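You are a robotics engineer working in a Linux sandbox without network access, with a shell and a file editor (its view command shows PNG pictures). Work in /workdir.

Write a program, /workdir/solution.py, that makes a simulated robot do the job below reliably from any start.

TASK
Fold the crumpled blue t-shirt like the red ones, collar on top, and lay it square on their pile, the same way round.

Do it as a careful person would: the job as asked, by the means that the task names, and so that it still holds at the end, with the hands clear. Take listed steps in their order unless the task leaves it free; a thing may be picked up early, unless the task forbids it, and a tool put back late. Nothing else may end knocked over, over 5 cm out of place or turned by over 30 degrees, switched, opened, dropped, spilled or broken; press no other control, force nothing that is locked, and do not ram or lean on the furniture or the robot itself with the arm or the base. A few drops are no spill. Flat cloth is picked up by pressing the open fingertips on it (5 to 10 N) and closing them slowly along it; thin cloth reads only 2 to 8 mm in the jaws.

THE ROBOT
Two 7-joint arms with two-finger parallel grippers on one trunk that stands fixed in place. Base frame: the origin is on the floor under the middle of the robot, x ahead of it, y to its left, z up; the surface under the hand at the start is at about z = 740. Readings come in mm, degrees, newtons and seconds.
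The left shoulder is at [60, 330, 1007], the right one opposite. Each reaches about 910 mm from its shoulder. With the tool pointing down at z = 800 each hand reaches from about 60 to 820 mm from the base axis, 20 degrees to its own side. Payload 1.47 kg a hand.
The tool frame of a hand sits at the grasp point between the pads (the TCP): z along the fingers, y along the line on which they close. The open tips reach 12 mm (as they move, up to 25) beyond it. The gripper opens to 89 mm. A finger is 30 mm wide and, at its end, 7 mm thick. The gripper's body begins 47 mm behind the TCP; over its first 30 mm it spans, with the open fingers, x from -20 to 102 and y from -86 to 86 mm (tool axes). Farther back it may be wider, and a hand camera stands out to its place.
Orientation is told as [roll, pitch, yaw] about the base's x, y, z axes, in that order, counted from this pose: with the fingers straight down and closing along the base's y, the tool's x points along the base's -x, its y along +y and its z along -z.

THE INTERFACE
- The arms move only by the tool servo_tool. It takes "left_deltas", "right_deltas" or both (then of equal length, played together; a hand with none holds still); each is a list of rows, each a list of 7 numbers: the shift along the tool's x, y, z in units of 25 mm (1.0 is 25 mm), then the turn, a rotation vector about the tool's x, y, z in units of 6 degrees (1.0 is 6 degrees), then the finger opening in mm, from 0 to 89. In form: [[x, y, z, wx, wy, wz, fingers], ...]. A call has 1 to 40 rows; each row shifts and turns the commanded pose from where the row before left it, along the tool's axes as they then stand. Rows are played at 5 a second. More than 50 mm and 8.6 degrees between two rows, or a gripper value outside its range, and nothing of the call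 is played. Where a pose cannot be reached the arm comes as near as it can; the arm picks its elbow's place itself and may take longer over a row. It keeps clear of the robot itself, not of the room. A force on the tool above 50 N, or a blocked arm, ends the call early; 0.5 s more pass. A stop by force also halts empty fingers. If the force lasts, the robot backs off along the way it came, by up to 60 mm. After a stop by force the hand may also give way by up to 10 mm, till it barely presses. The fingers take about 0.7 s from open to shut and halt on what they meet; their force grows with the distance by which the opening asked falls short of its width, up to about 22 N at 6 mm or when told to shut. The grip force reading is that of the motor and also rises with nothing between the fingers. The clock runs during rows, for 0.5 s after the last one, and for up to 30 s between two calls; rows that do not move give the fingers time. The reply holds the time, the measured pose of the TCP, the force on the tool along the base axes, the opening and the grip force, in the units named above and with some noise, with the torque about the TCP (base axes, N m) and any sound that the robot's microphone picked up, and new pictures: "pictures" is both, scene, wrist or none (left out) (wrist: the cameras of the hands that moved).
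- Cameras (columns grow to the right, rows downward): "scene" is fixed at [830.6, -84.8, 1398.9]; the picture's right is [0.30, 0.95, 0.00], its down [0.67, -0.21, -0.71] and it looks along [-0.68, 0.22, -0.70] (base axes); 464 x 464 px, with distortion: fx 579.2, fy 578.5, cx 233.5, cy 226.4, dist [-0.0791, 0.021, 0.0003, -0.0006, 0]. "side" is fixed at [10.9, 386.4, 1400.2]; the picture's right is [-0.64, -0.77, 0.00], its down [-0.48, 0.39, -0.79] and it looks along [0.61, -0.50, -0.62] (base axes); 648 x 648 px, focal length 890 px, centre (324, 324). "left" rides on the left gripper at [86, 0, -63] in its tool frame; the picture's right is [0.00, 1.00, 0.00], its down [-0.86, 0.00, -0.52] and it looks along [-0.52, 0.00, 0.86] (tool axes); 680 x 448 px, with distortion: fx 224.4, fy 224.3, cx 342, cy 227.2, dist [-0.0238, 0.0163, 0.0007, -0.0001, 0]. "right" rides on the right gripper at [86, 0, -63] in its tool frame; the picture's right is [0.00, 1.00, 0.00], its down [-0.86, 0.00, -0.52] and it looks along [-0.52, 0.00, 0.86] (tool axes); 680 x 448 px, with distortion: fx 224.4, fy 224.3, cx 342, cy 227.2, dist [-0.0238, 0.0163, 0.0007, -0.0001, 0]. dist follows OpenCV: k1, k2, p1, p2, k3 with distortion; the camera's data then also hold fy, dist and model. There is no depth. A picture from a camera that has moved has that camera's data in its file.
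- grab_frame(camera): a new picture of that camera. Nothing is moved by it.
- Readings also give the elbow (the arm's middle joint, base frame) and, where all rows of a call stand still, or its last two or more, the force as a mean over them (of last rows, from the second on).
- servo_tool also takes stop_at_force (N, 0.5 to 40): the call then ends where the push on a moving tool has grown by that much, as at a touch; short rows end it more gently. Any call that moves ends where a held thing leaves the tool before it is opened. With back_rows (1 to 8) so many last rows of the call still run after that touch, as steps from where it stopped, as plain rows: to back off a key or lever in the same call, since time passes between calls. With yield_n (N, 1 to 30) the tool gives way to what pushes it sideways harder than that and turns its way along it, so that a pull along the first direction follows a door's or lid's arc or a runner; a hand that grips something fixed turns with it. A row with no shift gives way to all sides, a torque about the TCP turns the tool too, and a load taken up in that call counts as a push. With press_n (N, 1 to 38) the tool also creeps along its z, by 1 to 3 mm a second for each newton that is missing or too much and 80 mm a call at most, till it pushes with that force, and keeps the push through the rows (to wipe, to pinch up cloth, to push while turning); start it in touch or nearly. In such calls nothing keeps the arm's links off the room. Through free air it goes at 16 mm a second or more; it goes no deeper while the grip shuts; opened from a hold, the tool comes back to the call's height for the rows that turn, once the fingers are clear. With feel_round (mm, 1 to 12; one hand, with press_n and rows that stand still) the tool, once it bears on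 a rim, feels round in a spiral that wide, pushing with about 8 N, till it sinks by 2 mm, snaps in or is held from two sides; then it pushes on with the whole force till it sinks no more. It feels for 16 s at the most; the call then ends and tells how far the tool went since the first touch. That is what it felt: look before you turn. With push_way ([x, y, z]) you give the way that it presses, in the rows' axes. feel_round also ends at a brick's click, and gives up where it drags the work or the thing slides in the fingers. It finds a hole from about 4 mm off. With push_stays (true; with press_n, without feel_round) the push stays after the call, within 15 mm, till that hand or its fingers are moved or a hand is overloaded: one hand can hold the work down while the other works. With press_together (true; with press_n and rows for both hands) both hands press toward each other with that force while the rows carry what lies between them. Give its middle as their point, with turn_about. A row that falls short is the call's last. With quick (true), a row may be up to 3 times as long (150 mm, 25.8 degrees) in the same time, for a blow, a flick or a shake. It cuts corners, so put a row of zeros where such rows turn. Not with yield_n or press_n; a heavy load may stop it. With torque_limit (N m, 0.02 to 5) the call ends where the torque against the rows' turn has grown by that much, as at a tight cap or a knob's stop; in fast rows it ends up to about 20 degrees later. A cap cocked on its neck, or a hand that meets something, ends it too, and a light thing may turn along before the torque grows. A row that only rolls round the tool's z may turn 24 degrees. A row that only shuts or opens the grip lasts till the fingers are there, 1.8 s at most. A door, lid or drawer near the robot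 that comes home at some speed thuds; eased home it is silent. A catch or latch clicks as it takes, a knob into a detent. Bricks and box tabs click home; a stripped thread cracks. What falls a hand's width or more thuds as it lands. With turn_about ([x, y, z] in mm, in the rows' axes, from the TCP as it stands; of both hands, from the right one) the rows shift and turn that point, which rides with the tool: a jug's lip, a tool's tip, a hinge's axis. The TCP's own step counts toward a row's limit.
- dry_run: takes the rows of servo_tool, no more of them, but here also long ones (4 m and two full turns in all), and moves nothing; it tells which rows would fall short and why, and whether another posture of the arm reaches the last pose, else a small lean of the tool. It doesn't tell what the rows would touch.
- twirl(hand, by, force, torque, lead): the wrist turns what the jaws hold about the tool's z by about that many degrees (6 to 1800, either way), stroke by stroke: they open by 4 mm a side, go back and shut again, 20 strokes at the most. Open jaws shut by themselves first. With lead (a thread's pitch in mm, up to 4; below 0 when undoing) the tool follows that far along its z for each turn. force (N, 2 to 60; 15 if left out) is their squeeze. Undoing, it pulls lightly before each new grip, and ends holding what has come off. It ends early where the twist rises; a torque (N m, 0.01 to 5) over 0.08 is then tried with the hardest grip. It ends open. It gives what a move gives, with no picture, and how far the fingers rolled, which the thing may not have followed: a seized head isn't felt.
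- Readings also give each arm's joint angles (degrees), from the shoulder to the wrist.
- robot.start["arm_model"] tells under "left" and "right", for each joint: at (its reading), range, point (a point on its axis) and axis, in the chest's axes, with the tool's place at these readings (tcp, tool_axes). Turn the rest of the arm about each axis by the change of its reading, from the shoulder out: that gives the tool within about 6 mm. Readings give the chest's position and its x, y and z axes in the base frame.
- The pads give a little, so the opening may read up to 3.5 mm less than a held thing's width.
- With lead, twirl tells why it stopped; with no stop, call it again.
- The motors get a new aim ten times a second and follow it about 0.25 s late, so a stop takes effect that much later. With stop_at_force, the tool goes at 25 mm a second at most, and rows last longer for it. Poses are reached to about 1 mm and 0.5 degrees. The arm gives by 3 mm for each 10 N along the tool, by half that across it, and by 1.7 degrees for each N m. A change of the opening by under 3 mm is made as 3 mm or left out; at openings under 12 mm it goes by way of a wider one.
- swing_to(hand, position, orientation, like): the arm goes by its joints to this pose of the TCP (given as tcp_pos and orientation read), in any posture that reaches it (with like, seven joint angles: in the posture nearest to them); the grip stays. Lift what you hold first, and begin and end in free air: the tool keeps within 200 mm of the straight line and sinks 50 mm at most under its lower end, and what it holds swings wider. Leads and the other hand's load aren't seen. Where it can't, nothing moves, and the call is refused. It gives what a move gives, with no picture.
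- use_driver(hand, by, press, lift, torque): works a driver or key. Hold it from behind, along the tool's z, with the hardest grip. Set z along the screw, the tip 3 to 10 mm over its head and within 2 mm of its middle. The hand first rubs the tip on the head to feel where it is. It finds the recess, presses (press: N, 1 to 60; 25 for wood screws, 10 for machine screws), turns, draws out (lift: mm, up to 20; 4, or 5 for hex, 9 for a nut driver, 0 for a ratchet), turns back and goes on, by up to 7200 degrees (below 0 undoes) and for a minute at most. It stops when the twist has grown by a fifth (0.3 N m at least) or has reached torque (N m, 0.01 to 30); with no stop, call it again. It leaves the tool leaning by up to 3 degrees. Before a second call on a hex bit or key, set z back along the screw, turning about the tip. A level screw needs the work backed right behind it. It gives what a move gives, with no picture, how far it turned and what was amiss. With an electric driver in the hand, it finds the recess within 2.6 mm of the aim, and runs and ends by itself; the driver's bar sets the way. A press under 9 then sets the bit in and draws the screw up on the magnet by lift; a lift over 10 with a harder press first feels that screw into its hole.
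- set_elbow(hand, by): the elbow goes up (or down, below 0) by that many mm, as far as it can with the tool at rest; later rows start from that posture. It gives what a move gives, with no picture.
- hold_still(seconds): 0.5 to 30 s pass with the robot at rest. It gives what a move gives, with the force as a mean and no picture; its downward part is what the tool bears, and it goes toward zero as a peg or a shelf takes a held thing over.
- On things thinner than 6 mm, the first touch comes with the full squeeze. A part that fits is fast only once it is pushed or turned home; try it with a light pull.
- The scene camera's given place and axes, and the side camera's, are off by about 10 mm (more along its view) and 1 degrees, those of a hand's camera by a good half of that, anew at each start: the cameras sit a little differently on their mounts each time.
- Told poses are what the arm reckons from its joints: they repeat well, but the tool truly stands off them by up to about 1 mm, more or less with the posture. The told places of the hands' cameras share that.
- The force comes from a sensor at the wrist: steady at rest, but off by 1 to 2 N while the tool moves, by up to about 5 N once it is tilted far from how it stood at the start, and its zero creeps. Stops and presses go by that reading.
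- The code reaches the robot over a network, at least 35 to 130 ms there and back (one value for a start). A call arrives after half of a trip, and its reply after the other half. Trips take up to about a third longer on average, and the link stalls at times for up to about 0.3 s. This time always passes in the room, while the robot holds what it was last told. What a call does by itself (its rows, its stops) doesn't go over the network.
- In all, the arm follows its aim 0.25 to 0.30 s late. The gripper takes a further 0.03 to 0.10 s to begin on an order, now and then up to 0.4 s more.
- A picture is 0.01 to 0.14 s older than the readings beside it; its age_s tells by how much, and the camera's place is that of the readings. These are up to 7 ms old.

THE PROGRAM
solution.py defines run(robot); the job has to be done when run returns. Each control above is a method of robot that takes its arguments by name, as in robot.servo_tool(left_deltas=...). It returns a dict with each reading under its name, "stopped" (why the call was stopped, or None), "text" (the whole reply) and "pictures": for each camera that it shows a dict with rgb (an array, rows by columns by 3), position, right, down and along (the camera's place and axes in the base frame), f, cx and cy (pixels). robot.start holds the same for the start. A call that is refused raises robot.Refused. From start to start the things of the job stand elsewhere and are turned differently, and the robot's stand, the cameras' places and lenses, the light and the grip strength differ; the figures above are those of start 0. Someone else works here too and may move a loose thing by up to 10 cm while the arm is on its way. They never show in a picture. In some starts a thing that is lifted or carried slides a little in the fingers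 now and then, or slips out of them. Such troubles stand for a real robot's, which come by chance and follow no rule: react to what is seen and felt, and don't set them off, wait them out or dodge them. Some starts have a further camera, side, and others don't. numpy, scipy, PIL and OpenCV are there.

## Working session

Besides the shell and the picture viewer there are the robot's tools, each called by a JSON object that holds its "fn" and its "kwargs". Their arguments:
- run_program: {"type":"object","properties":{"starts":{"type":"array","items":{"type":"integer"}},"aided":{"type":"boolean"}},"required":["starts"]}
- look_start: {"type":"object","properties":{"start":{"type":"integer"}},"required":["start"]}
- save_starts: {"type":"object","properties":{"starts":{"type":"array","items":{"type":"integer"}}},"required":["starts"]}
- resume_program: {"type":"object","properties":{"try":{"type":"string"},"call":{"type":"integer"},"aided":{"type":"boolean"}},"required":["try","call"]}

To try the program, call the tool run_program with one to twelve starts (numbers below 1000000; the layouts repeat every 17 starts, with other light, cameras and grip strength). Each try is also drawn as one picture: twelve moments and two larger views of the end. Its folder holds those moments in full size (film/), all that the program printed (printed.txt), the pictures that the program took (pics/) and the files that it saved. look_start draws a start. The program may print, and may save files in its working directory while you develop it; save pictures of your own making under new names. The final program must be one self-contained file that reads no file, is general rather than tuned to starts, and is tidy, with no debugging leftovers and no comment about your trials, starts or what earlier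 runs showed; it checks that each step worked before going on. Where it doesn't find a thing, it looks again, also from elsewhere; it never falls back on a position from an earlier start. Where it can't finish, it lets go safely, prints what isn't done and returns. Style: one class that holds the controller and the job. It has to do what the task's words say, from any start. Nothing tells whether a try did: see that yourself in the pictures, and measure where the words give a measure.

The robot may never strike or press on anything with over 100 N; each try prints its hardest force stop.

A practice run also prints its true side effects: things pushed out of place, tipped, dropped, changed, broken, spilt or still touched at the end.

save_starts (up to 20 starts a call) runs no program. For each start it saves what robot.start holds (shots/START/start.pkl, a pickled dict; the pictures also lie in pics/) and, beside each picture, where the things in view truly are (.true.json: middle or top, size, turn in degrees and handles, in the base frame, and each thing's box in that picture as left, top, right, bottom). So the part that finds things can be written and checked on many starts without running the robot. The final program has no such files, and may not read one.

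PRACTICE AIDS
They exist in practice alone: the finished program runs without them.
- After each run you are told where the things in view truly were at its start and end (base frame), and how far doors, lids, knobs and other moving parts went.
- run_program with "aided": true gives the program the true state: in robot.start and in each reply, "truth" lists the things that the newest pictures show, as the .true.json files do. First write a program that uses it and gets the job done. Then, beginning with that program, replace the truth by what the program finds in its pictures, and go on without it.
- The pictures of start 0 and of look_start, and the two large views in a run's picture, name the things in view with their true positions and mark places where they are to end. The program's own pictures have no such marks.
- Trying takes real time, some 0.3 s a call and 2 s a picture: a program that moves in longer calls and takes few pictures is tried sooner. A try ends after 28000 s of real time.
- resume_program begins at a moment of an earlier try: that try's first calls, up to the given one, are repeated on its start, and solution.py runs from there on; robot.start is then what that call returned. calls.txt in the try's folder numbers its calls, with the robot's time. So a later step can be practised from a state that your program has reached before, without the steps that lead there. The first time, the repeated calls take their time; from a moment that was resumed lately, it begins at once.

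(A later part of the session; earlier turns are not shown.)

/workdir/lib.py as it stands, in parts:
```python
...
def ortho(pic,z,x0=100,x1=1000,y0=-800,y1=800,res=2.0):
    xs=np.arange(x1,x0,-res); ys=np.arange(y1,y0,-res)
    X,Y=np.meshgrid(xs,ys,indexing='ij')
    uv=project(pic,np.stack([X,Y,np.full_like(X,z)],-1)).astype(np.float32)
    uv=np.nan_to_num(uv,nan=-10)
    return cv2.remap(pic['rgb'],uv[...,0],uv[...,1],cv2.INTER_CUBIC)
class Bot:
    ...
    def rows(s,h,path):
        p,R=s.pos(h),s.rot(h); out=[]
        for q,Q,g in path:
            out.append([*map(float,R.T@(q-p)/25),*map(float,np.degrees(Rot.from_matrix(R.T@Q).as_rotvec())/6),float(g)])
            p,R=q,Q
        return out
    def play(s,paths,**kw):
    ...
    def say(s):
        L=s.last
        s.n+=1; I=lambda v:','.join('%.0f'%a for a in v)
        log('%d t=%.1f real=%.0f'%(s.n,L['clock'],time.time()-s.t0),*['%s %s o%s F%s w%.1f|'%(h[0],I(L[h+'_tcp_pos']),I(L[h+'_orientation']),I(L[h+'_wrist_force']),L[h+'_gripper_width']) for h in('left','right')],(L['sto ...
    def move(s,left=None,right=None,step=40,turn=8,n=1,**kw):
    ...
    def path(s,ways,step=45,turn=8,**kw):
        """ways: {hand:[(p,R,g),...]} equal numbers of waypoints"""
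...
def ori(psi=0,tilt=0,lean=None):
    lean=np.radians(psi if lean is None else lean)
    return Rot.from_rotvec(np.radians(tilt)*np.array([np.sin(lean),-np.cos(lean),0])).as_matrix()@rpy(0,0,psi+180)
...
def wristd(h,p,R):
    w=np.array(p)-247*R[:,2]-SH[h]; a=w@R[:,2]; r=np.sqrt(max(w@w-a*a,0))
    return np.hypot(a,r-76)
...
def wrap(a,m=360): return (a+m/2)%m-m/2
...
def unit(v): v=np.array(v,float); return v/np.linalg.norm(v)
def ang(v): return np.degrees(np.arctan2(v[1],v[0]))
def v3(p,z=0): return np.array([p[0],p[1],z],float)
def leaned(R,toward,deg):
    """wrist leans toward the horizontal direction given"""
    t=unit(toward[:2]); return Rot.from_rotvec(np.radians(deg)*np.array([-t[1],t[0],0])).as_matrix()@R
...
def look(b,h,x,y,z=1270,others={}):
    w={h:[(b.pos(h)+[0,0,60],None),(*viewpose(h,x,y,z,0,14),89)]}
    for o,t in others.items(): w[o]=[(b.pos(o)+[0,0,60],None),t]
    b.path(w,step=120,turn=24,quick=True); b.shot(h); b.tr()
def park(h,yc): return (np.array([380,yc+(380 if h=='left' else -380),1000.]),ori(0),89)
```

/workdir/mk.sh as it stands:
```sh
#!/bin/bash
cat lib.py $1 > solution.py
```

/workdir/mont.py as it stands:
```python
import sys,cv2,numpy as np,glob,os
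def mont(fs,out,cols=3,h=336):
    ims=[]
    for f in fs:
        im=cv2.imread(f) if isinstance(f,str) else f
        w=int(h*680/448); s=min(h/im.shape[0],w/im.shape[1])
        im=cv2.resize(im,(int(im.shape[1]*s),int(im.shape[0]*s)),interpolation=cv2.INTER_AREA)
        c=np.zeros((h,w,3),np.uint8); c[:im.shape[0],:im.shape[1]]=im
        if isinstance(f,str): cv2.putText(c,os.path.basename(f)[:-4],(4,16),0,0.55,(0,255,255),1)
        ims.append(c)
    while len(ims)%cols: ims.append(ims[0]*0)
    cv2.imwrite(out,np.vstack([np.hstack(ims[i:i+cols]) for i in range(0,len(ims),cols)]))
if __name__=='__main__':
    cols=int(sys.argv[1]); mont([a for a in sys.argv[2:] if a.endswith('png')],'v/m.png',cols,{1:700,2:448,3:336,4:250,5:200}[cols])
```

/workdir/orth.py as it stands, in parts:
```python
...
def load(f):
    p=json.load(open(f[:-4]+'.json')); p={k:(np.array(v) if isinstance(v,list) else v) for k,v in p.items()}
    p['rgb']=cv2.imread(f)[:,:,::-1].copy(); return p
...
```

View /workdir/v/m.png

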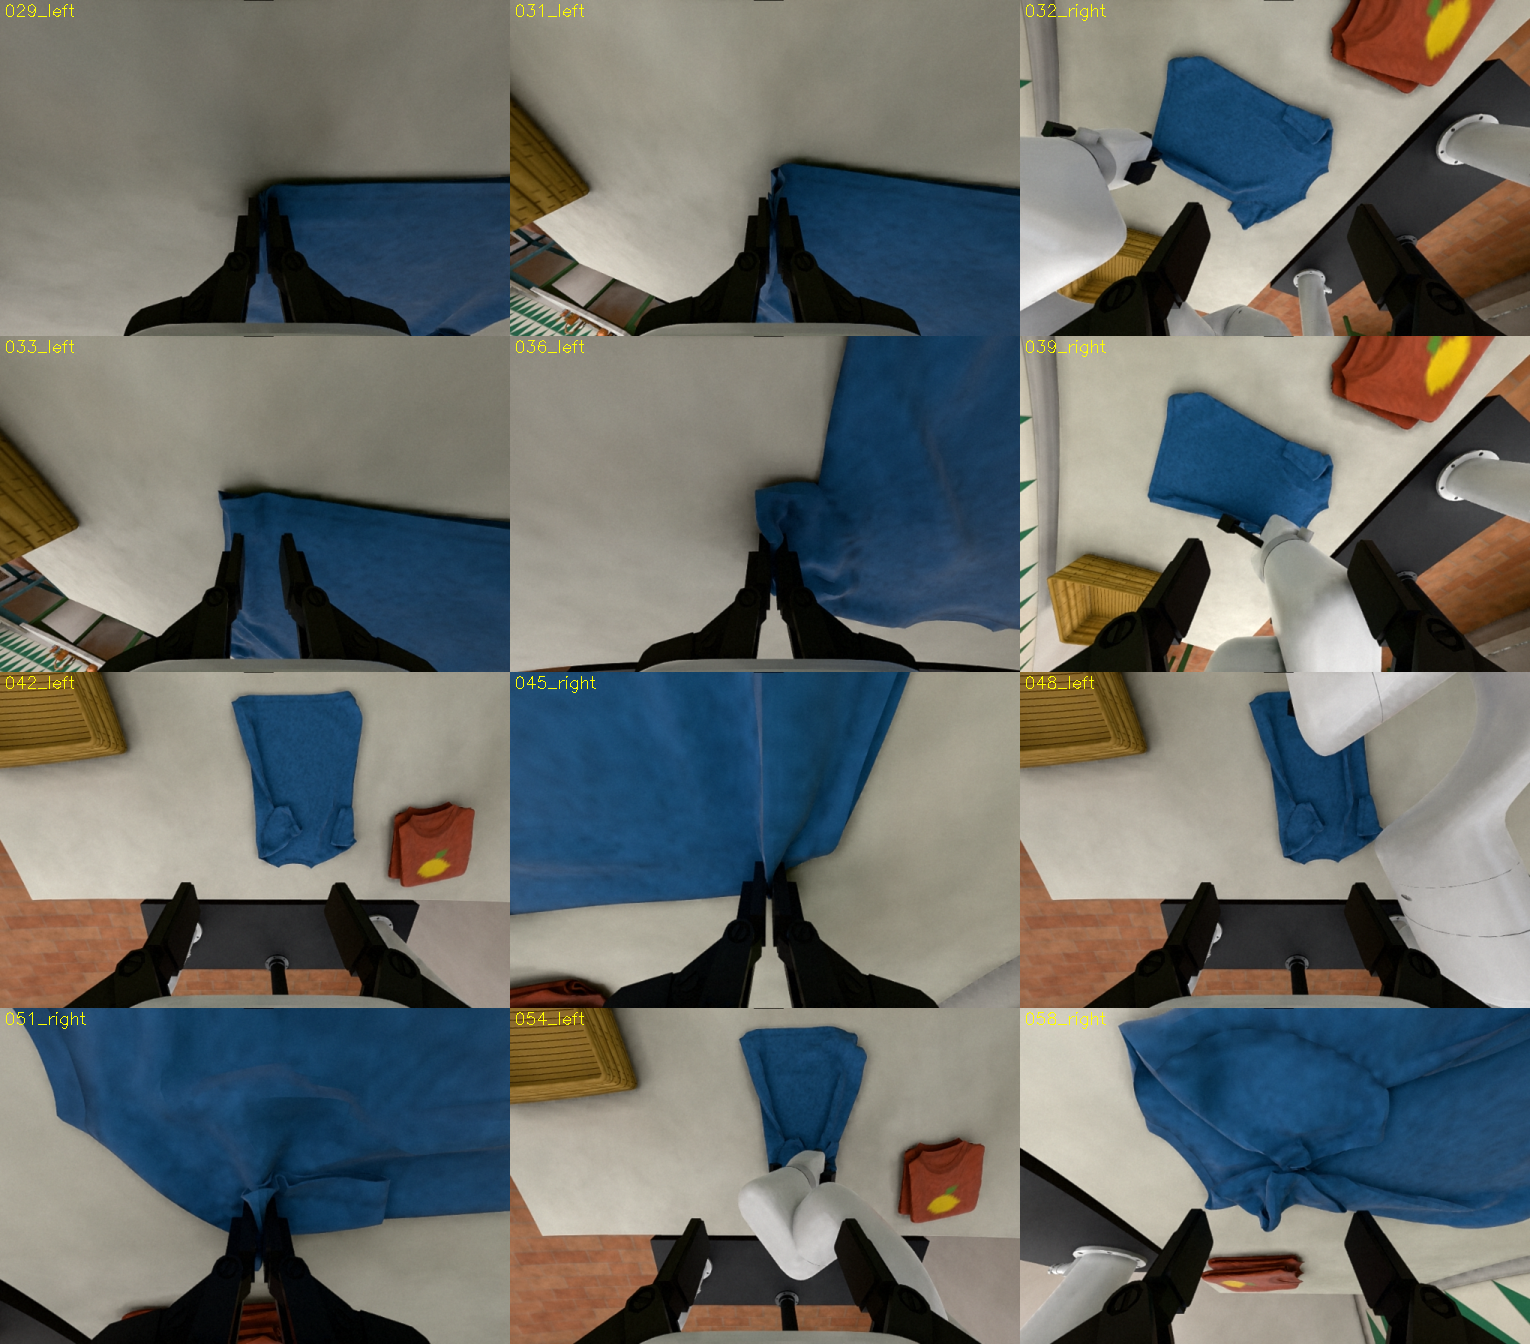

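```bash
cd /workdir; python3 - <<'E'
s=open('lib.py').read()
s=s.replace("*[l[:150] for l in L['text'].split(chr(10)) if 'short' in l or 'could not' in l])","*[l[:6]+l[l.find('('):][:80] for l in L['text'].split(chr(10)) if 'short' in l or 'could not' in l])")
s+='''
def fit(h,p,ht,psi,tilt=0,roll=0,lim=628):
    """tips at p, ht over the table; tilted about the closing axis as far as reach asks; roll leans the wrist toward psi+90"""
    side=np.array([-np.sin(np.radians(psi)),np.cos(np.radians(psi))])
    for t in range(int(tilt),85,2):
        R=leaned(ori(psi,t),side,roll); q=v3(p,740+ht+15*abs(np.sin(np.radians(t))))-24.5*R[:,2]
        if wristd(h,q,R)<lim: break
    return q,R
def scoop(b,G,w=44,htip=3):
    """G: {hand:(edge,out,depth,psi,roll)}"""
    A={};rows={}
    for h,(edge,out,depth,psi,roll) in G.items():
        edge=np.array(edge,float); out=unit(out); c0=edge-out*(depth-w/2); d=v3(-out*w/2)
        dz=w/2*abs(np.sin(np.radians(roll)))
        q0,R=fit(h,c0,htip+dz,psi,0,roll); R=fit(h,edge-out*depth,htip,psi,0,roll)[1] if wristd(h,q0+d,R)>635 else R
        A[h]=[(q0+[0,0,70],R,w),(q0+[0,0,12],R,w)]
        rows[h]=[(q0,R,w)]*2+[(q0+d*min(1,(k+1)/4),R,w*max(0,1-k/4)) for k in range(5)]+[(q0+d,R,0)]
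    b.path(A,step=100,turn=22,quick=True)
    b.play(rows,pictures='wrist')
'''
open('lib.py','w').write(s)
E
cat > e6.py <<'E'
HS=(('left',1),('right',-1))
def side(b,h,edge,out,line_d,depth=26,hl=13):
    edge=np.array(edge,float); out=unit(out); psi=wrap(ang(out)-90,180)
    scoop(b,{h:(edge,out,depth,psi,0)})
    c1=edge-out*depth; D=2*(line_d-depth)+12; r=D/2
    P=lambda s,ht,g=0:(*fit(h,c1-out*s,ht,psi),g)
    b.path({h:[P(r*.3,6+r*.55),P(r,8+r*.75),P(r*1.7,hl+r*.3),P(D,hl)]},step=30,pictures='wrist')
    b.path({h:[P(D+12,hl,30),P(D+15,hl,30),P(D+40,hl+2,30),P(D+65,hl+8,30),P(D+65,70,44)]},step=30,pictures='wrist')
def run(robot):
    b=Bot(robot); yc=-25
    b.path({'right':[park('right',yc)]},step=100,turn=22,quick=True)
    side(b,'left',[700,141],[0,1],64)
    side(b,'left',[420,196],[0,1],196-(-36+92),30)
    b.path({'left':[park('left',yc)]},step=100,turn=22,quick=True,pictures='wrist')
    side(b,'right',[700,-168],[0,-1],62)
    side(b,'right',[420,-194],[0,-1],194-(36+92),30,18)
    look(b,'right',520,yc,1270)
E
./mk.sh e6.py
```

```text
(no output)
```

{"fn": "resume_program", "kwargs": {"try": "005_start16", "call": 18, "aided": true}}

```text
start 16: the program ran to its end; ended at 108 s after 20 calls; force stops 0; side effects: none; picture: runs/007_start16/film.png
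truly, at the start (base frame, mm): blue t-shirt middle [457.0, -44.0, 766.0], its own corners (two of the hem, then the upper outer ends) [[474.0, -53.0, 741.0], [450.0, 9.0, 741.0], [434.0, 48.0, 745.0], [510.0, -128.0, 741.0]], the middle of its top edge [476.0, 69.0, 741.0], 24% lying open; folded red t-shirt middle [375.0, -395.0, 771.0], turned -89.0 degrees; folded red t-shirt middle [385.0, -390.0, 750.0], turned -91.0 degrees
truly, at the end (base frame, mm): blue t-shirt middle [509.0, -27.0, 749.0], its own corners (two of the hem, then the upper outer ends) [[708.0, 9.0, 754.0], [706.0, -46.0, 764.0], [388.0, -72.0, 757.0], [431.0, -61.0, 756.0]], the middle of its top edge [314.0, -48.0, 742.0], 49% lying open
```

```bash
cd /workdir; d=$(ls -d runs/* | tail -1); echo $d; cut -c1-230 $d/log.txt | grep -v "| $" ; tail -2 $d/log.txt| cut -c1-100;  python3 mont.py 4 $d/pics/*.png
```

```text
runs/007_start16
   TRUTH [[708, 9, 754], [706, -46, 764], [388, -72, 757], [431, -61, 756], [314, -48, 742]] 0.49 775.0
19 t=107.7 real=231 l 380,354,1001 o-0,-0,180 F-0,-0,-0 w88.5| r 453,-25,1187 o-0,14,-180 F0,-1,0 w8
   TRUTH [[708, 9, 754], [706, -46, 764], [388, -72, 757], [431, -61, 756], [314, -48, 742]] 0.49 77
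```

View /workdir/v/m.png

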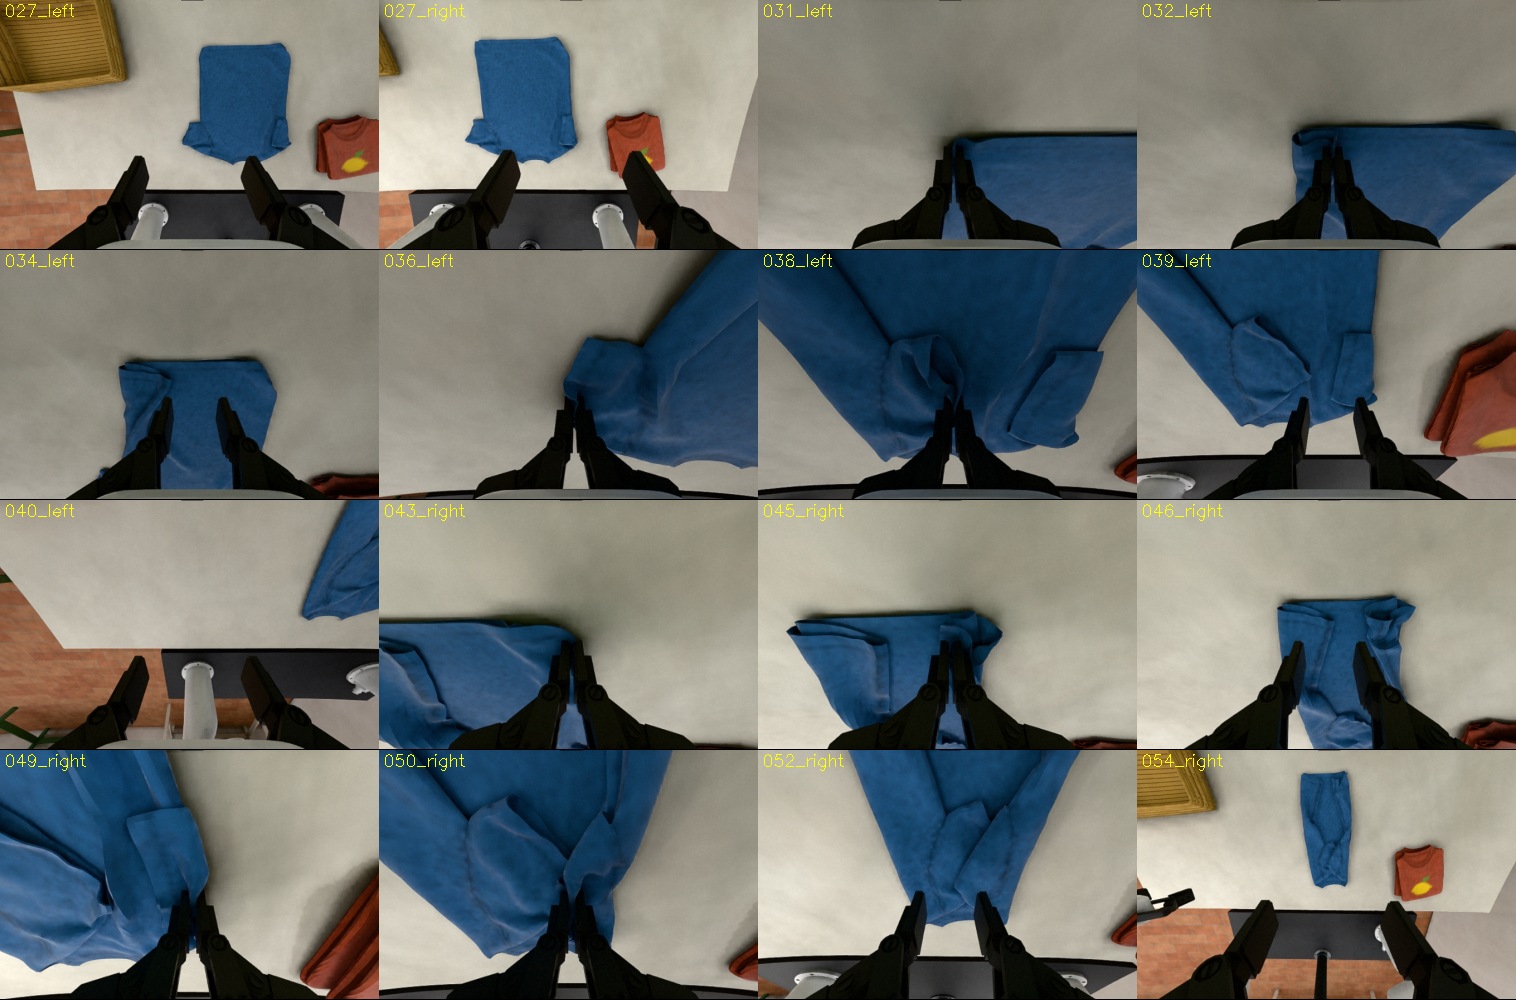

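```bash
cd /workdir; ls; cat lib.py; cat mk.sh; cat e6.py
```

```text
e1.py
e2.py
e3.py
e4.py
e5.py
e6.py
lib.py
mk.sh
mont.py
orth.py
pics
runs
shots
solution.py
start0
v
import numpy as np, cv2, time, pickle, os
def log(*a):
    with open('log.txt','a') as f: print(*a,file=f)
from scipy.spatial.transform import Rotation as Rot
R0=np.diag([-1.,1.,-1.])
def rpy(r=0,p=0,y=0):
    return Rot.from_euler('xyz',[r,p,y],degrees=True).as_matrix()@R0
def torpy(R):
    return Rot.from_matrix(R@R0).as_euler('xyz',degrees=True)
def project(pic,P):
    P=np.asarray(P,float); d=P-np.asarray(pic['position'])
    z=d@np.asarray(pic['along']); z=np.where(z>1,z,np.nan)
    x=d@np.asarray(pic['right'])/z; y=d@np.asarray(pic['down'])/z
    if 'dist' in pic:
        k1,k2,p1,p2,k3=pic['dist']; r2=x*x+y*y
        g=1+k1*r2+k2*r2*r2+k3*r2**3
        x,y=x*g+2*p1*x*y+p2*(r2+2*x*x), y*g+p1*(r2+2*y*y)+2*p2*x*y
    return np.stack([pic['cx']+pic['f']*x,pic['cy']+pic.get('fy',pic['f'])*y],-1)
def rays(pic,uv):
    uv=np.asarray(uv,float).reshape(-1,1,2)
    K=np.array([[pic['f'],0,pic['cx']],[0,pic.get('fy',pic['f']),pic['cy']],[0,0,1]])
    n=cv2.undistortPoints(uv,K,np.asarray(pic.get('dist',np.zeros(5)),float)).reshape(-1,2)
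    return n[:,:1]*np.asarray(pic['right'])+n[:,1:]*np.asarray(pic['down'])+np.asarray(pic['along'])
def onplane(pic,uv,z):
    d=rays(pic,uv); o=np.asarray(pic['position'])
    return o+d*((z-o[2])/d[:,2:3])
def ortho(pic,z,x0=100,x1=1000,y0=-800,y1=800,res=2.0):
    xs=np.arange(x1,x0,-res); ys=np.arange(y1,y0,-res)
    X,Y=np.meshgrid(xs,ys,indexing='ij')
    uv=project(pic,np.stack([X,Y,np.full_like(X,z)],-1)).astype(np.float32)
    uv=np.nan_to_num(uv,nan=-10)
    return cv2.remap(pic['rgb'],uv[...,0],uv[...,1],cv2.INTER_CUBIC)
class Bot:
    def __init__(s,robot):
        s.r=robot; s.last=robot.start; s.g={h:s.last[h+'_gripper_width'] for h in('left','right')}
        for h in s.g:
            s.g[h]=0. if s.last[h+'_grip_force']>5 or s.g[h]<3 else min(89.,s.g[h])
        s.n=0; s.t0=time.time()
    def pos(s,h): return np.array(s.last[h+'_tcp_pos'],float)
    def rot(s,h): return rpy(*s.last[h+'_orientation'])
    def rows(s,h,path):
        p,R=s.pos(h),s.rot(h); out=[]
        for q,Q,g in path:
            out.append([*map(float,R.T@(q-p)/25),*map(float,np.degrees(Rot.from_matrix(R.T@Q).as_rotvec())/6),float(g)])
            p,R=q,Q
        return out
    def play(s,paths,**kw):
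        n=len(next(iter(paths.values())))
        for i in range(0,n,40):
            a={h+'_deltas':s.rows(h,p[i:i+40]) for h,p in paths.items()}
            s.last=s.r.servo_tool(**a,**kw)
            if s.last['stopped']: break
        for h,p in paths.items(): s.g[h]=p[-1][2]
        s.say()
        return s.last
    def say(s):
        L=s.last
        s.n+=1; I=lambda v:','.join('%.0f'%a for a in v)
        log('%d t=%.1f real=%.0f'%(s.n,L['clock'],time.time()-s.t0),*['%s %s o%s F%s w%.1f|'%(h[0],I(L[h+'_tcp_pos']),I(L[h+'_orientation']),I(L[h+'_wrist_force']),L[h+'_gripper_width']) for h in('left','right')],(L['stopped'] or '')[:70],*[l[:6]+l[l.find('('):][:80] for l in L['text'].split(chr(10)) if 'short' in l or 'could not' in l])
    def move(s,left=None,right=None,step=40,turn=8,n=1,**kw):
        T={}
        for h,t in(('left',left),('right',right)):
            if t is None: continue
            t=list(t)+[None]*3
            p=s.pos(h) if t[0] is None else np.array(t[0],float)
            R=s.rot(h) if t[1] is None else t[1]
            g=s.g[h] if t[2] is None else t[2]
            w=Rot.from_matrix(s.rot(h).T@R).as_rotvec()
            n=max(n,int(np.ceil(np.linalg.norm(p-s.pos(h))/step)),int(np.ceil(np.degrees(np.linalg.norm(w))/turn)))
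            T[h]=(p,w,g)
        paths={h:[(s.pos(h)+(p-s.pos(h))*k/n,s.rot(h)@Rot.from_rotvec(w*k/n).as_matrix(),s.g[h]+(g-s.g[h])*k/n) for k in range(1,n+1)] for h,(p,w,g) in T.items()}
        return s.play(paths,**kw)
    def shot(s,cam,name=None):
        r=s.r.grab_frame(camera=cam); p=r['pictures'][cam]; s.n+=1
        if name: pickle.dump((p,r.get('truth')),open(name+'.pkl','wb'))
        return p
    def tr(s):
        for t in s.last.get('truth') or []:
            if 'blue' in t['name']: log('   TRUTH',np.array(t['own_corners']+[t['neck']]).astype(int).tolist(),t['lies_open'],t['top_z'])
    def hold(s,hs,g,n,**kw):
        return s.play({h:[(s.pos(h),s.rot(h),s.g[h]+(g-s.g[h])*min(1,(k+1)/max(1,n-2))) for k in range(n)] for h in hs},**kw)
    def glide(s,**kw):
        return s.move(step=90,turn=20,quick=True,**kw)
    def path(s,ways,step=45,turn=8,**kw):
        """ways: {hand:[(p,R,g),...]} equal numbers of waypoints"""
        cur={h:(s.pos(h),s.rot(h),s.g[h]) for h in ways}; paths={h:[] for h in ways}
        for k in range(len(next(iter(ways.values())))):
            T={}; n=1
            for h in ways:
                t=list(ways[h][k])+[None]*2; p0,Q0,g0=cur[h]
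                p=p0 if t[0] is None else np.array(t[0],float); Q=Q0 if t[1] is None else t[1]; g=g0 if t[2] is None else t[2]
                w=Rot.from_matrix(Q0.T@Q).as_rotvec(); T[h]=(p,Q,g,w)
                n=max(n,int(np.ceil(np.linalg.norm(p-p0)/step)),int(np.ceil(np.degrees(np.linalg.norm(w))/turn)))
            for h,(p,Q,g,w) in T.items():
                p0,Q0,g0=cur[h]
                paths[h]+=[(p0+(p-p0)*i/n,Q0@Rot.from_rotvec(w*i/n).as_matrix(),g) for i in range(1,n+1)]
                cur[h]=(p,Q,g)
        return s.play(paths,**kw)
    def pinch(s,hs,press=6):
        s.play({h:[(s.pos(h),s.rot(h),g) for g in(s.g[h],s.g[h],s.g[h]/2,0)] for h in hs},press_n=press)
    def turn_out(s):
        s.play({h:[(s.pos(h),rpy(0,0,sg*180*k/8),89) for k in range(1,9)] for h,sg in(('left',1),('right',-1))},quick=True)
SH={'left':np.array([60,330,1007.]),'right':np.array([60,-330,1007.])}
def ori(psi=0,tilt=0,lean=None):
    lean=np.radians(psi if lean is None else lean)
    return Rot.from_rotvec(np.radians(tilt)*np.array([np.sin(lean),-np.cos(lean),0])).as_matrix()@rpy(0,0,psi+180)
def azim(h,p): return np.degrees(np.arctan2(p[1]-SH[h][1],p[0]-SH[h][0]))
def wristd(h,p,R):
    w=np.array(p)-247*R[:,2]-SH[h]; a=w@R[:,2]; r=np.sqrt(max(w@w-a*a,0))
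    return np.hypot(a,r-76)
def reach(h,p,psi=None,least=0,lim=615):
    az=azim(h,p); psi=az if psi is None else psi
    for t in range(int(least),100,2):
        R=ori(psi,t,az)
        if wristd(h,p,R)<lim: break
    return (np.array(p,float),R)
def blue(rgb):
    f=cv2.GaussianBlur(rgb,(3,3),0).astype(np.float32)
    r,g,b=f[...,0],f[...,1],f[...,2]
    return ((b-r)/(b+r+20)>0.2)&(b>g*1.05)
def bluepts(pic,z=744):
    m=blue(pic['rgb']).astype(np.uint8)
    n,lab,st,_=cv2.connectedComponentsWithStats(m)
    k=1+np.argmax(st[1:,4]); v,u=np.nonzero(lab==k)
    return onplane(pic,np.c_[u,v],z)
def viewpose(h,x,y,z=1230,psi=0,tilt=20):
    R=ori(psi,tilt); return (np.array([x,y,z])-R@np.array([86,0,-63.]),R)

def truth(r,name='blue'):
    return [t for t in r['truth'] if name in t['name']][0]
def startno(): return int(os.getcwd().split('start')[-1].split('_')[0])
def wrap(a,m=360): return (a+m/2)%m-m/2
def grip_pose(h,p,close_dir,h_tip,lim=625):
    """TCP pose with the finger tips h_tip over z=740 at p; closing along close_dir (deg) if in reach"""
    az=azim(h,p); psi=az+wrap(close_dir-90-az,180)
    for t in range(0,60,2):
        ps=az+np.clip(psi-az,-35,35) if t else psi
        R=ori(ps,t); q=np.array([p[0],p[1],740+h_tip+15*np.sin(np.radians(t))])-24*R[:,2]
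        if wristd(h,q,R)<lim: break
    return q,R
def keep(h,p,psi,least=0): return reach(h,p,psi,least)
def unit(v): v=np.array(v,float); return v/np.linalg.norm(v)
def ang(v): return np.degrees(np.arctan2(v[1],v[0]))
def v3(p,z=0): return np.array([p[0],p[1],z],float)
def leaned(R,toward,deg):
    """wrist leans toward the horizontal direction given"""
    t=unit(toward[:2]); return Rot.from_rotvec(np.radians(deg)*np.array([-t[1],t[0],0])).as_matrix()@R
def attip(p,ht,R): return (v3(p,740+ht)-24.5*R[:,2],R)
def look(b,h,x,y,z=1270,others={}):
    w={h:[(b.pos(h)+[0,0,60],None),(*viewpose(h,x,y,z,0,14),89)]}
    for o,t in others.items(): w[o]=[(b.pos(o)+[0,0,60],None),t]
    b.path(w,step=120,turn=24,quick=True); b.shot(h); b.tr()
def park(h,yc): return (np.array([380,yc+(380 if h=='left' else -380),1000.]),ori(0),89)

def fit(h,p,ht,psi,tilt=0,roll=0,lim=628):
    """tips at p, ht over the table; tilted about the closing axis as far as reach asks; roll leans the wrist toward psi+90"""
    side=np.array([-np.sin(np.radians(psi)),np.cos(np.radians(psi))])
    for t in range(int(tilt),85,2):
        R=leaned(ori(psi,t),side,roll); q=v3(p,740+ht+15*abs(np.sin(np.radians(t))))-24.5*R[:,2]
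        if wristd(h,q,R)<lim: break
    return q,R
def scoop(b,G,w=44,htip=3):
    """G: {hand:(edge,out,depth,psi,roll)}"""
    A={};rows={}
    for h,(edge,out,depth,psi,roll) in G.items():
        edge=np.array(edge,float); out=unit(out); c0=edge-out*(depth-w/2); d=v3(-out*w/2)
        dz=w/2*abs(np.sin(np.radians(roll)))
        q0,R=fit(h,c0,htip+dz,psi,0,roll); R=fit(h,edge-out*depth,htip,psi,0,roll)[1] if wristd(h,q0+d,R)>635 else R
        A[h]=[(q0+[0,0,70],R,w),(q0+[0,0,12],R,w)]
        rows[h]=[(q0,R,w)]*2+[(q0+d*min(1,(k+1)/4),R,w*max(0,1-k/4)) for k in range(5)]+[(q0+d,R,0)]
    b.path(A,step=100,turn=22,quick=True)
    b.play(rows,pictures='wrist')
#!/bin/bash
cat lib.py $1 > solution.py
HS=(('left',1),('right',-1))
def side(b,h,edge,out,line_d,depth=26,hl=13):
    edge=np.array(edge,float); out=unit(out); psi=wrap(ang(out)-90,180)
    scoop(b,{h:(edge,out,depth,psi,0)})
    c1=edge-out*depth; D=2*(line_d-depth)+12; r=D/2
    P=lambda s,ht,g=0:(*fit(h,c1-out*s,ht,psi),g)
    b.path({h:[P(r*.3,6+r*.55),P(r,8+r*.75),P(r*1.7,hl+r*.3),P(D,hl)]},step=30,pictures='wrist')
    b.path({h:[P(D+12,hl,30),P(D+15,hl,30),P(D+40,hl+2,30),P(D+65,hl+8,30),P(D+65,70,44)]},step=30,pictures='wrist')
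def run(robot):
    b=Bot(robot); yc=-25
    b.path({'right':[park('right',yc)]},step=100,turn=22,quick=True)
    side(b,'left',[700,141],[0,1],64)
    side(b,'left',[420,196],[0,1],196-(-36+92),30)
    b.path({'left':[park('left',yc)]},step=100,turn=22,quick=True,pictures='wrist')
    side(b,'right',[700,-168],[0,-1],62)
    side(b,'right',[420,-194],[0,-1],194-(36+92),30,18)
    look(b,'right',520,yc,1270)
```

```bash
cd /workdir; cat orth.py; cat mont.py; cat e4.py; ls runs; cat runs/007_start16/calls.txt | cut -c1-150; ls runs/007_start16/pics | tail -20
```

```text
import json,cv2,numpy as np,sys,os
from lib import *
def load(f):
    p=json.load(open(f[:-4]+'.json')); p={k:(np.array(v) if isinstance(v,list) else v) for k,v in p.items()}
    p['rgb']=cv2.imread(f)[:,:,::-1].copy(); return p
def view(f,z=744,half=380,res=1.6):
    p=load(f); P=bluepts(p,z); c=np.median(P,0); c=np.round(c/50)*50
    o=ortho(p,z,c[0]-half,c[0]+half,c[1]-half,c[1]+half,res)[:,:,::-1].copy()
    for d in range(-400,401,100):
        x=np.round(c[0]/100)*100+d; v=int((c[0]+half-x)/res); cv2.line(o,(0,v),(8,v),(0,0,255)); cv2.putText(o,'%d'%x,(9,v+4),0,0.35,(0,0,255))
        y=np.round(c[1]/100)*100+d; u=int((c[1]+half-y)/res); cv2.line(o,(u,o.shape[0]),(u,o.shape[0]-8),(0,0,255)); cv2.putText(o,'%d'%y,(u-10,o.shape[0]-10),0,0.35,(0,0,255))
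    cv2.putText(o,f.split('/')[-3]+' '+os.path.basename(f)[:-4],(40,14),0,0.45,(0,255,255))
    return o
if __name__=='__main__':
    cols=int(sys.argv[1]); fs=[a for a in sys.argv[2:] if a.endswith('png')]
    ims=[view(f,res={1:0.8,2:1.1,3:1.6,4:2.1}[cols]) for f in fs]
    while len(ims)%cols: ims.append(ims[0]*0)
    cv2.imwrite('v/m.png',np.vstack([np.hstack(ims[i:i+cols]) for i in range(0,len(ims),cols)]))
import sys,cv2,numpy as np,glob,os
def mont(fs,out,cols=3,h=336):
    ims=[]
    for f in fs:
        im=cv2.imread(f) if isinstance(f,str) else f
        w=int(h*680/448); s=min(h/im.shape[0],w/im.shape[1])
        im=cv2.resize(im,(int(im.shape[1]*s),int(im.shape[0]*s)),interpolation=cv2.INTER_AREA)
        c=np.zeros((h,w,3),np.uint8); c[:im.shape[0],:im.shape[1]]=im
        if isinstance(f,str): cv2.putText(c,os.path.basename(f)[:-4],(4,16),0,0.55,(0,255,255),1)
        ims.append(c)
    while len(ims)%cols: ims.append(ims[0]*0)
    cv2.imwrite(out,np.vstack([np.hstack(ims[i:i+cols]) for i in range(0,len(ims),cols)]))
if __name__=='__main__':
    cols=int(sys.argv[1]); mont([a for a in sys.argv[2:] if a.endswith('png')],'v/m.png',cols,{1:700,2:448,3:336,4:250,5:200}[cols])
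HS=(('left',1),('right',-1))
def grab(b,pts,dirs,w=50,press=6,low=10):
    b.path({h:[(*grip_pose(h,pts[h],dirs[h],90),w)] for h in pts},step=90,turn=20,quick=True)
    b.path({h:[(*grip_pose(h,pts[h],dirs[h],low),w)] for h in pts},step=30,pictures='wrist')
    b.play({h:[(b.pos(h),b.rot(h),g) for g in(w,w/2,0)] for h in pts},press_n=press,pictures='wrist')
def hang(b,x,yc,z,w0,wmax):
    b.path({h:[(b.pos(h)+[0,0,100],None),reach(h,[x,yc+sg*w0/2,z],-60*sg)] for h,sg in HS}); b.tr()
    b.path({h:[(b.pos(h)+[0,sg*(wmax-w0)/2,0],None)] for h,sg in HS},step=20,stop_at_force=2.2,pictures='both'); b.tr()
    return b.pos('left')[1]-b.pos('right')[1]
def let_go(b,yc,xv):
    b.move(left=(None,None,45),right=(None,None,45))
    b.path({h:[(b.pos(h)+[0,0,70],None),(*viewpose(h,xv,yc+sg*170,1200,0,22),89)] for h,sg in HS},step=90,turn=20,quick=True,pictures='wrist'); b.tr()
def run(robot):
    b=Bot(robot); T=truth(robot.start); k=startno()
    c=np.array(T['centre']); pile=np.array(truth(robot.start,'red')['centre'])
    xe=pile[0]-200; yc=np.clip(0,pile[1]+380,pile[1]+540)
    b.turn_out()
    b.glide(left=viewpose('left',c[0]+60,c[1]+40,1130),right=([420,min(-250,c[1]-300),1050],ori(0)),pictures='wrist')
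    P=bluepts(b.last['pictures']['left'],746); oc=np.array(T['own_corners'])
    pts={};dirs={}
    for h,t in(('left',oc[2]*.6+np.array(T['neck'])*.4),('right',oc[3])):
        u=(t-c)[:2]; u/=np.linalg.norm(u); d=P[:,:2]@u; tip=P[d>d.max()-6].mean(0)[:2]
        pts[h]=tip-u*18; dirs[h]=np.degrees(np.arctan2(u[1],u[0]))+90; log(h,tip,u)
    grab(b,pts,dirs,low=14)
    xn=max(xe+30,290); xf=xn+400
    w=hang(b,xf-60,yc,1200,280,600)-10
    if k%2:
        b.path({h:[reach(h,[xf-60+dx,yc+sg*w/2,1200+dz],-60*sg) for dx,dz in((-90,40),(40,-20),(-90,40),(40,-20),(0,0))] for h,sg in HS},step=140,turn=24,quick=True); b.tr()
    b.path({h:[reach(h,[xx,yc+sg*w/2,zz],-60*sg) for xx,zz in((xf,1170),(xf-60,1050),(xn+120,840),(xn,785))] for h,sg in HS}); b.tr()
    let_go(b,yc,xn+230)
    oc=np.array(truth(b.last)['own_corners'])[:,:2]
    A,B=(oc[0],oc[1]) if oc[0][1]>oc[1][1] else (oc[1],oc[0])
    if np.linalg.norm(A-B)<170: return
    e=(A-B)/np.linalg.norm(A-B); n=np.array([e[1],-e[0]]); n*=np.sign(n@((A+B)-(oc[2]+oc[3])))
    pts={};dirs={}
    for h,p,u in(('left',A,(e+n)/2**.5),('right',B,(n-e)/2**.5)):
        pts[h]=p-u*22; dirs[h]=np.degrees(np.arctan2(u[1],u[0]))+(90 if k<8 else 0)
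    grab(b,pts,dirs,low=7)
    w=hang(b,xn+60,yc,1230,220,380)-10
    b.path({h:[reach(h,[xx,yc+sg*w/2,zz],-40*sg) for xx,zz in((xn,1170),(xn+60,1050),(xf-110,840),(xf+10,775))] for h,sg in HS}); b.tr()
    let_go(b,yc,xn+230)
002_start0
003_start0
004_start0
004_start10
004_start4
005_start0
005_start1
005_start11
005_start15
005_start16
005_start2
005_start5
005_start8
006_start16
007_start16
1 2.4 s servo_tool
2 3.7 s servo_tool
3 6.1 s servo_tool
4 8.1 s servo_tool
5 15.8 s servo_tool
6 20.2 s servo_tool
7 27.3 s servo_tool
8 31.0 s servo_tool
9 32.2 s servo_tool
10 34.8 s servo_tool
11 37.5 s servo_tool
12 39.5 s servo_tool
13 46.3 s servo_tool
14 50.0 s servo_tool
15 52.0 s servo_tool
16 56.2 s servo_tool
17 57.5 s servo_tool
18 59.1 s servo_tool
19 61.1 s servo_tool
20 62.8 s servo_tool
21 65.7 s servo_tool
22 68.5 s servo_tool
23 70.3 s servo_tool
24 72.2 s servo_tool
25 75.0 s servo_tool
26 78.0 s servo_tool
27 79.9 s servo_tool
28 81.8 s servo_tool
29 84.4 s servo_tool
30 91.8 s servo_tool
31 94.5 s servo_tool
32 96.3 s servo_tool
33 98.1 s servo_tool
34 100.9 s servo_tool
35 103.5 s servo_tool
36 105.5 s servo_tool
37 107.7 s servo_tool
38 107.8 s grab_frame
038_left.json
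038_left.png
039_left.json
039_left.png
040_left.json
040_left.png
043_right.json
043_right.png
045_right.json
045_right.png
046_right.json
046_right.png
049_right.json
049_right.png
050_right.json
050_right.png
052_right.json
052_right.png
054_right.json
054_right.png
```

```bash
cd /workdir; python3 orth.py 1 runs/007_start16/pics/054_right.png; ls runs/007_start16 runs/007_start16/film; cat shots/0/pics/*scene*.true.json 2>/dev/null | head -80; ls shots/0 shots/0/pics
```

```text
runs/007_start16:
calls.txt
film
film.png
log.txt
pics
printed.txt
solution.py

runs/007_start16/film:
00_57s.png
01_63s.png
02_63s.png
03_68s.png
04_75s.png
05_82s.png
06_82s.png
07_92s.png
08_98s.png
09_104s.png
10_104s.png
11_108s.png
{"time_s": 0.0, "things": [{"name": "blue t-shirt", "centre": [519.0, 114.0, 766.0], "corners": [[404.0, 134.0, 745.0], [469.0, 28.0, 771.0], [631.0, 38.0, 747.0], [537.0, 227.0, 748.0]], "top_z": 813.0, "own_corners": [[538.0, 111.0, 741.0], [496.0, 162.0, 741.0], [469.0, 195.0, 745.0], [595.0, 51.0, 741.0]], "lies_open": 0.24, "neck": [503.0, 228.0, 741.0], "box": [220, 316, 387, 469]}, {"name": "folded red t-shirt", "centre": [425.0, -295.0, 771.0], "size": [189.0, 229.0, 21.0], "yaw": -89.0, "tilt": 0, "foot_top_z": [761.0, 782.0], "box": [-10, 318, 33, 467]}, {"name": "folded red t-shirt", "centre": [435.0, -290.0, 750.0], "size": [189.0, 229.0, 21.0], "yaw": -91.0, "tilt": 0, "foot_top_z": [738.0, 762.0], "box": [10, 331, 41, 468]}]}shots/0:
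pics
start.pkl

shots/0/pics:
000_left.json
000_left.png
000_left.true.json
000_right.json
000_right.png
000_right.true.json
000_scene.json
000_scene.png
000_scene.true.json
000_side.json
000_side.png
000_side.true.json
```

View /workdir/v/m.png

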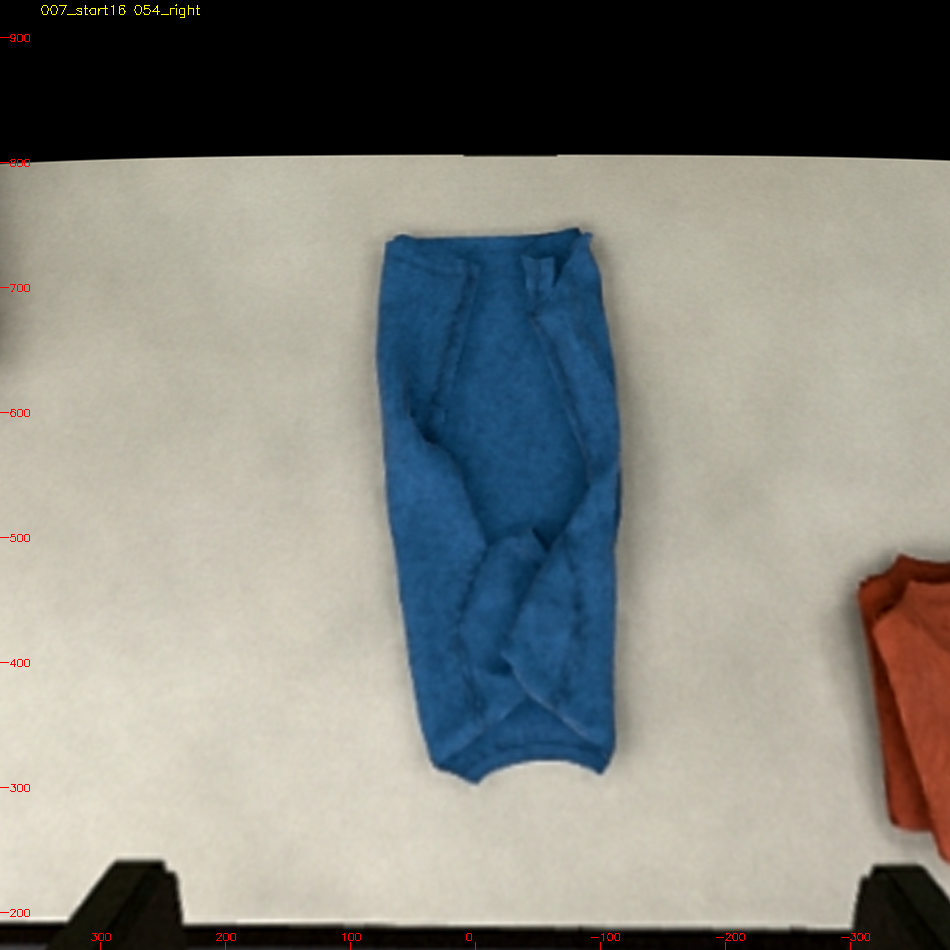

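View /workdir/start0/pics/000_scene.png

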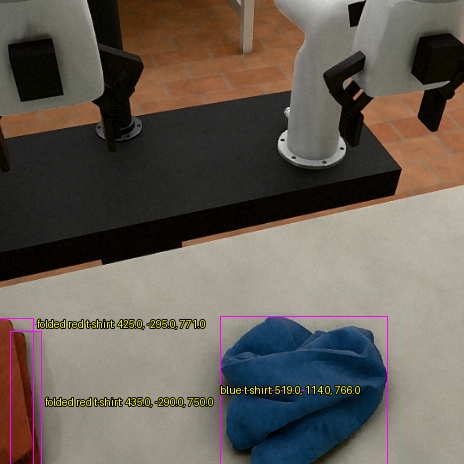

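```bash
cd /workdir; cat > t1.py <<'E'
import pickle,cv2,numpy as np,json
from lib import *
from orth import load
ims=[]
for k in (0,5,9,12):
    p=load(f'shots/{k}/pics/000_right.png')
    T=json.load(open(f'shots/{k}/pics/000_right.true.json'))['things']
    r=[t for t in T if 'red' in t['name']]
    if not r: continue
    c=r[0]['centre']; print(k,r[0]['centre'],r[0]['yaw'],r[1]['centre'] if len(r)>1 else '')
    o=ortho(p,778,c[0]-170,c[0]+170,c[1]-170,c[1]+170,0.75)[:,:,::-1].copy()
    n=o.shape[0]; cv2.rectangle(o,(int(n/2-94.5/.75),int(n/2-114.5/.75)),(int(n/2+94.5/.75),int(n/2+114.5/.75)),(0,255,0),1)
    ims.append(o[:450,:450])
cv2.imwrite('v/m.png',np.hstack(ims))
E
python3 t1.py
```

```text
0 [425.0, -295.0, 771.0] -89.0 [435.0, -290.0, 750.0]
5 [425.0, -245.0, 771.0] -89.0 [435.0, -241.0, 750.0]
9 [525.0, -145.0, 771.0] -89.0 [535.0, -141.0, 750.0]
12 [475.0, -394.0, 771.0] -89.0 [485.0, -390.0, 750.0]
```

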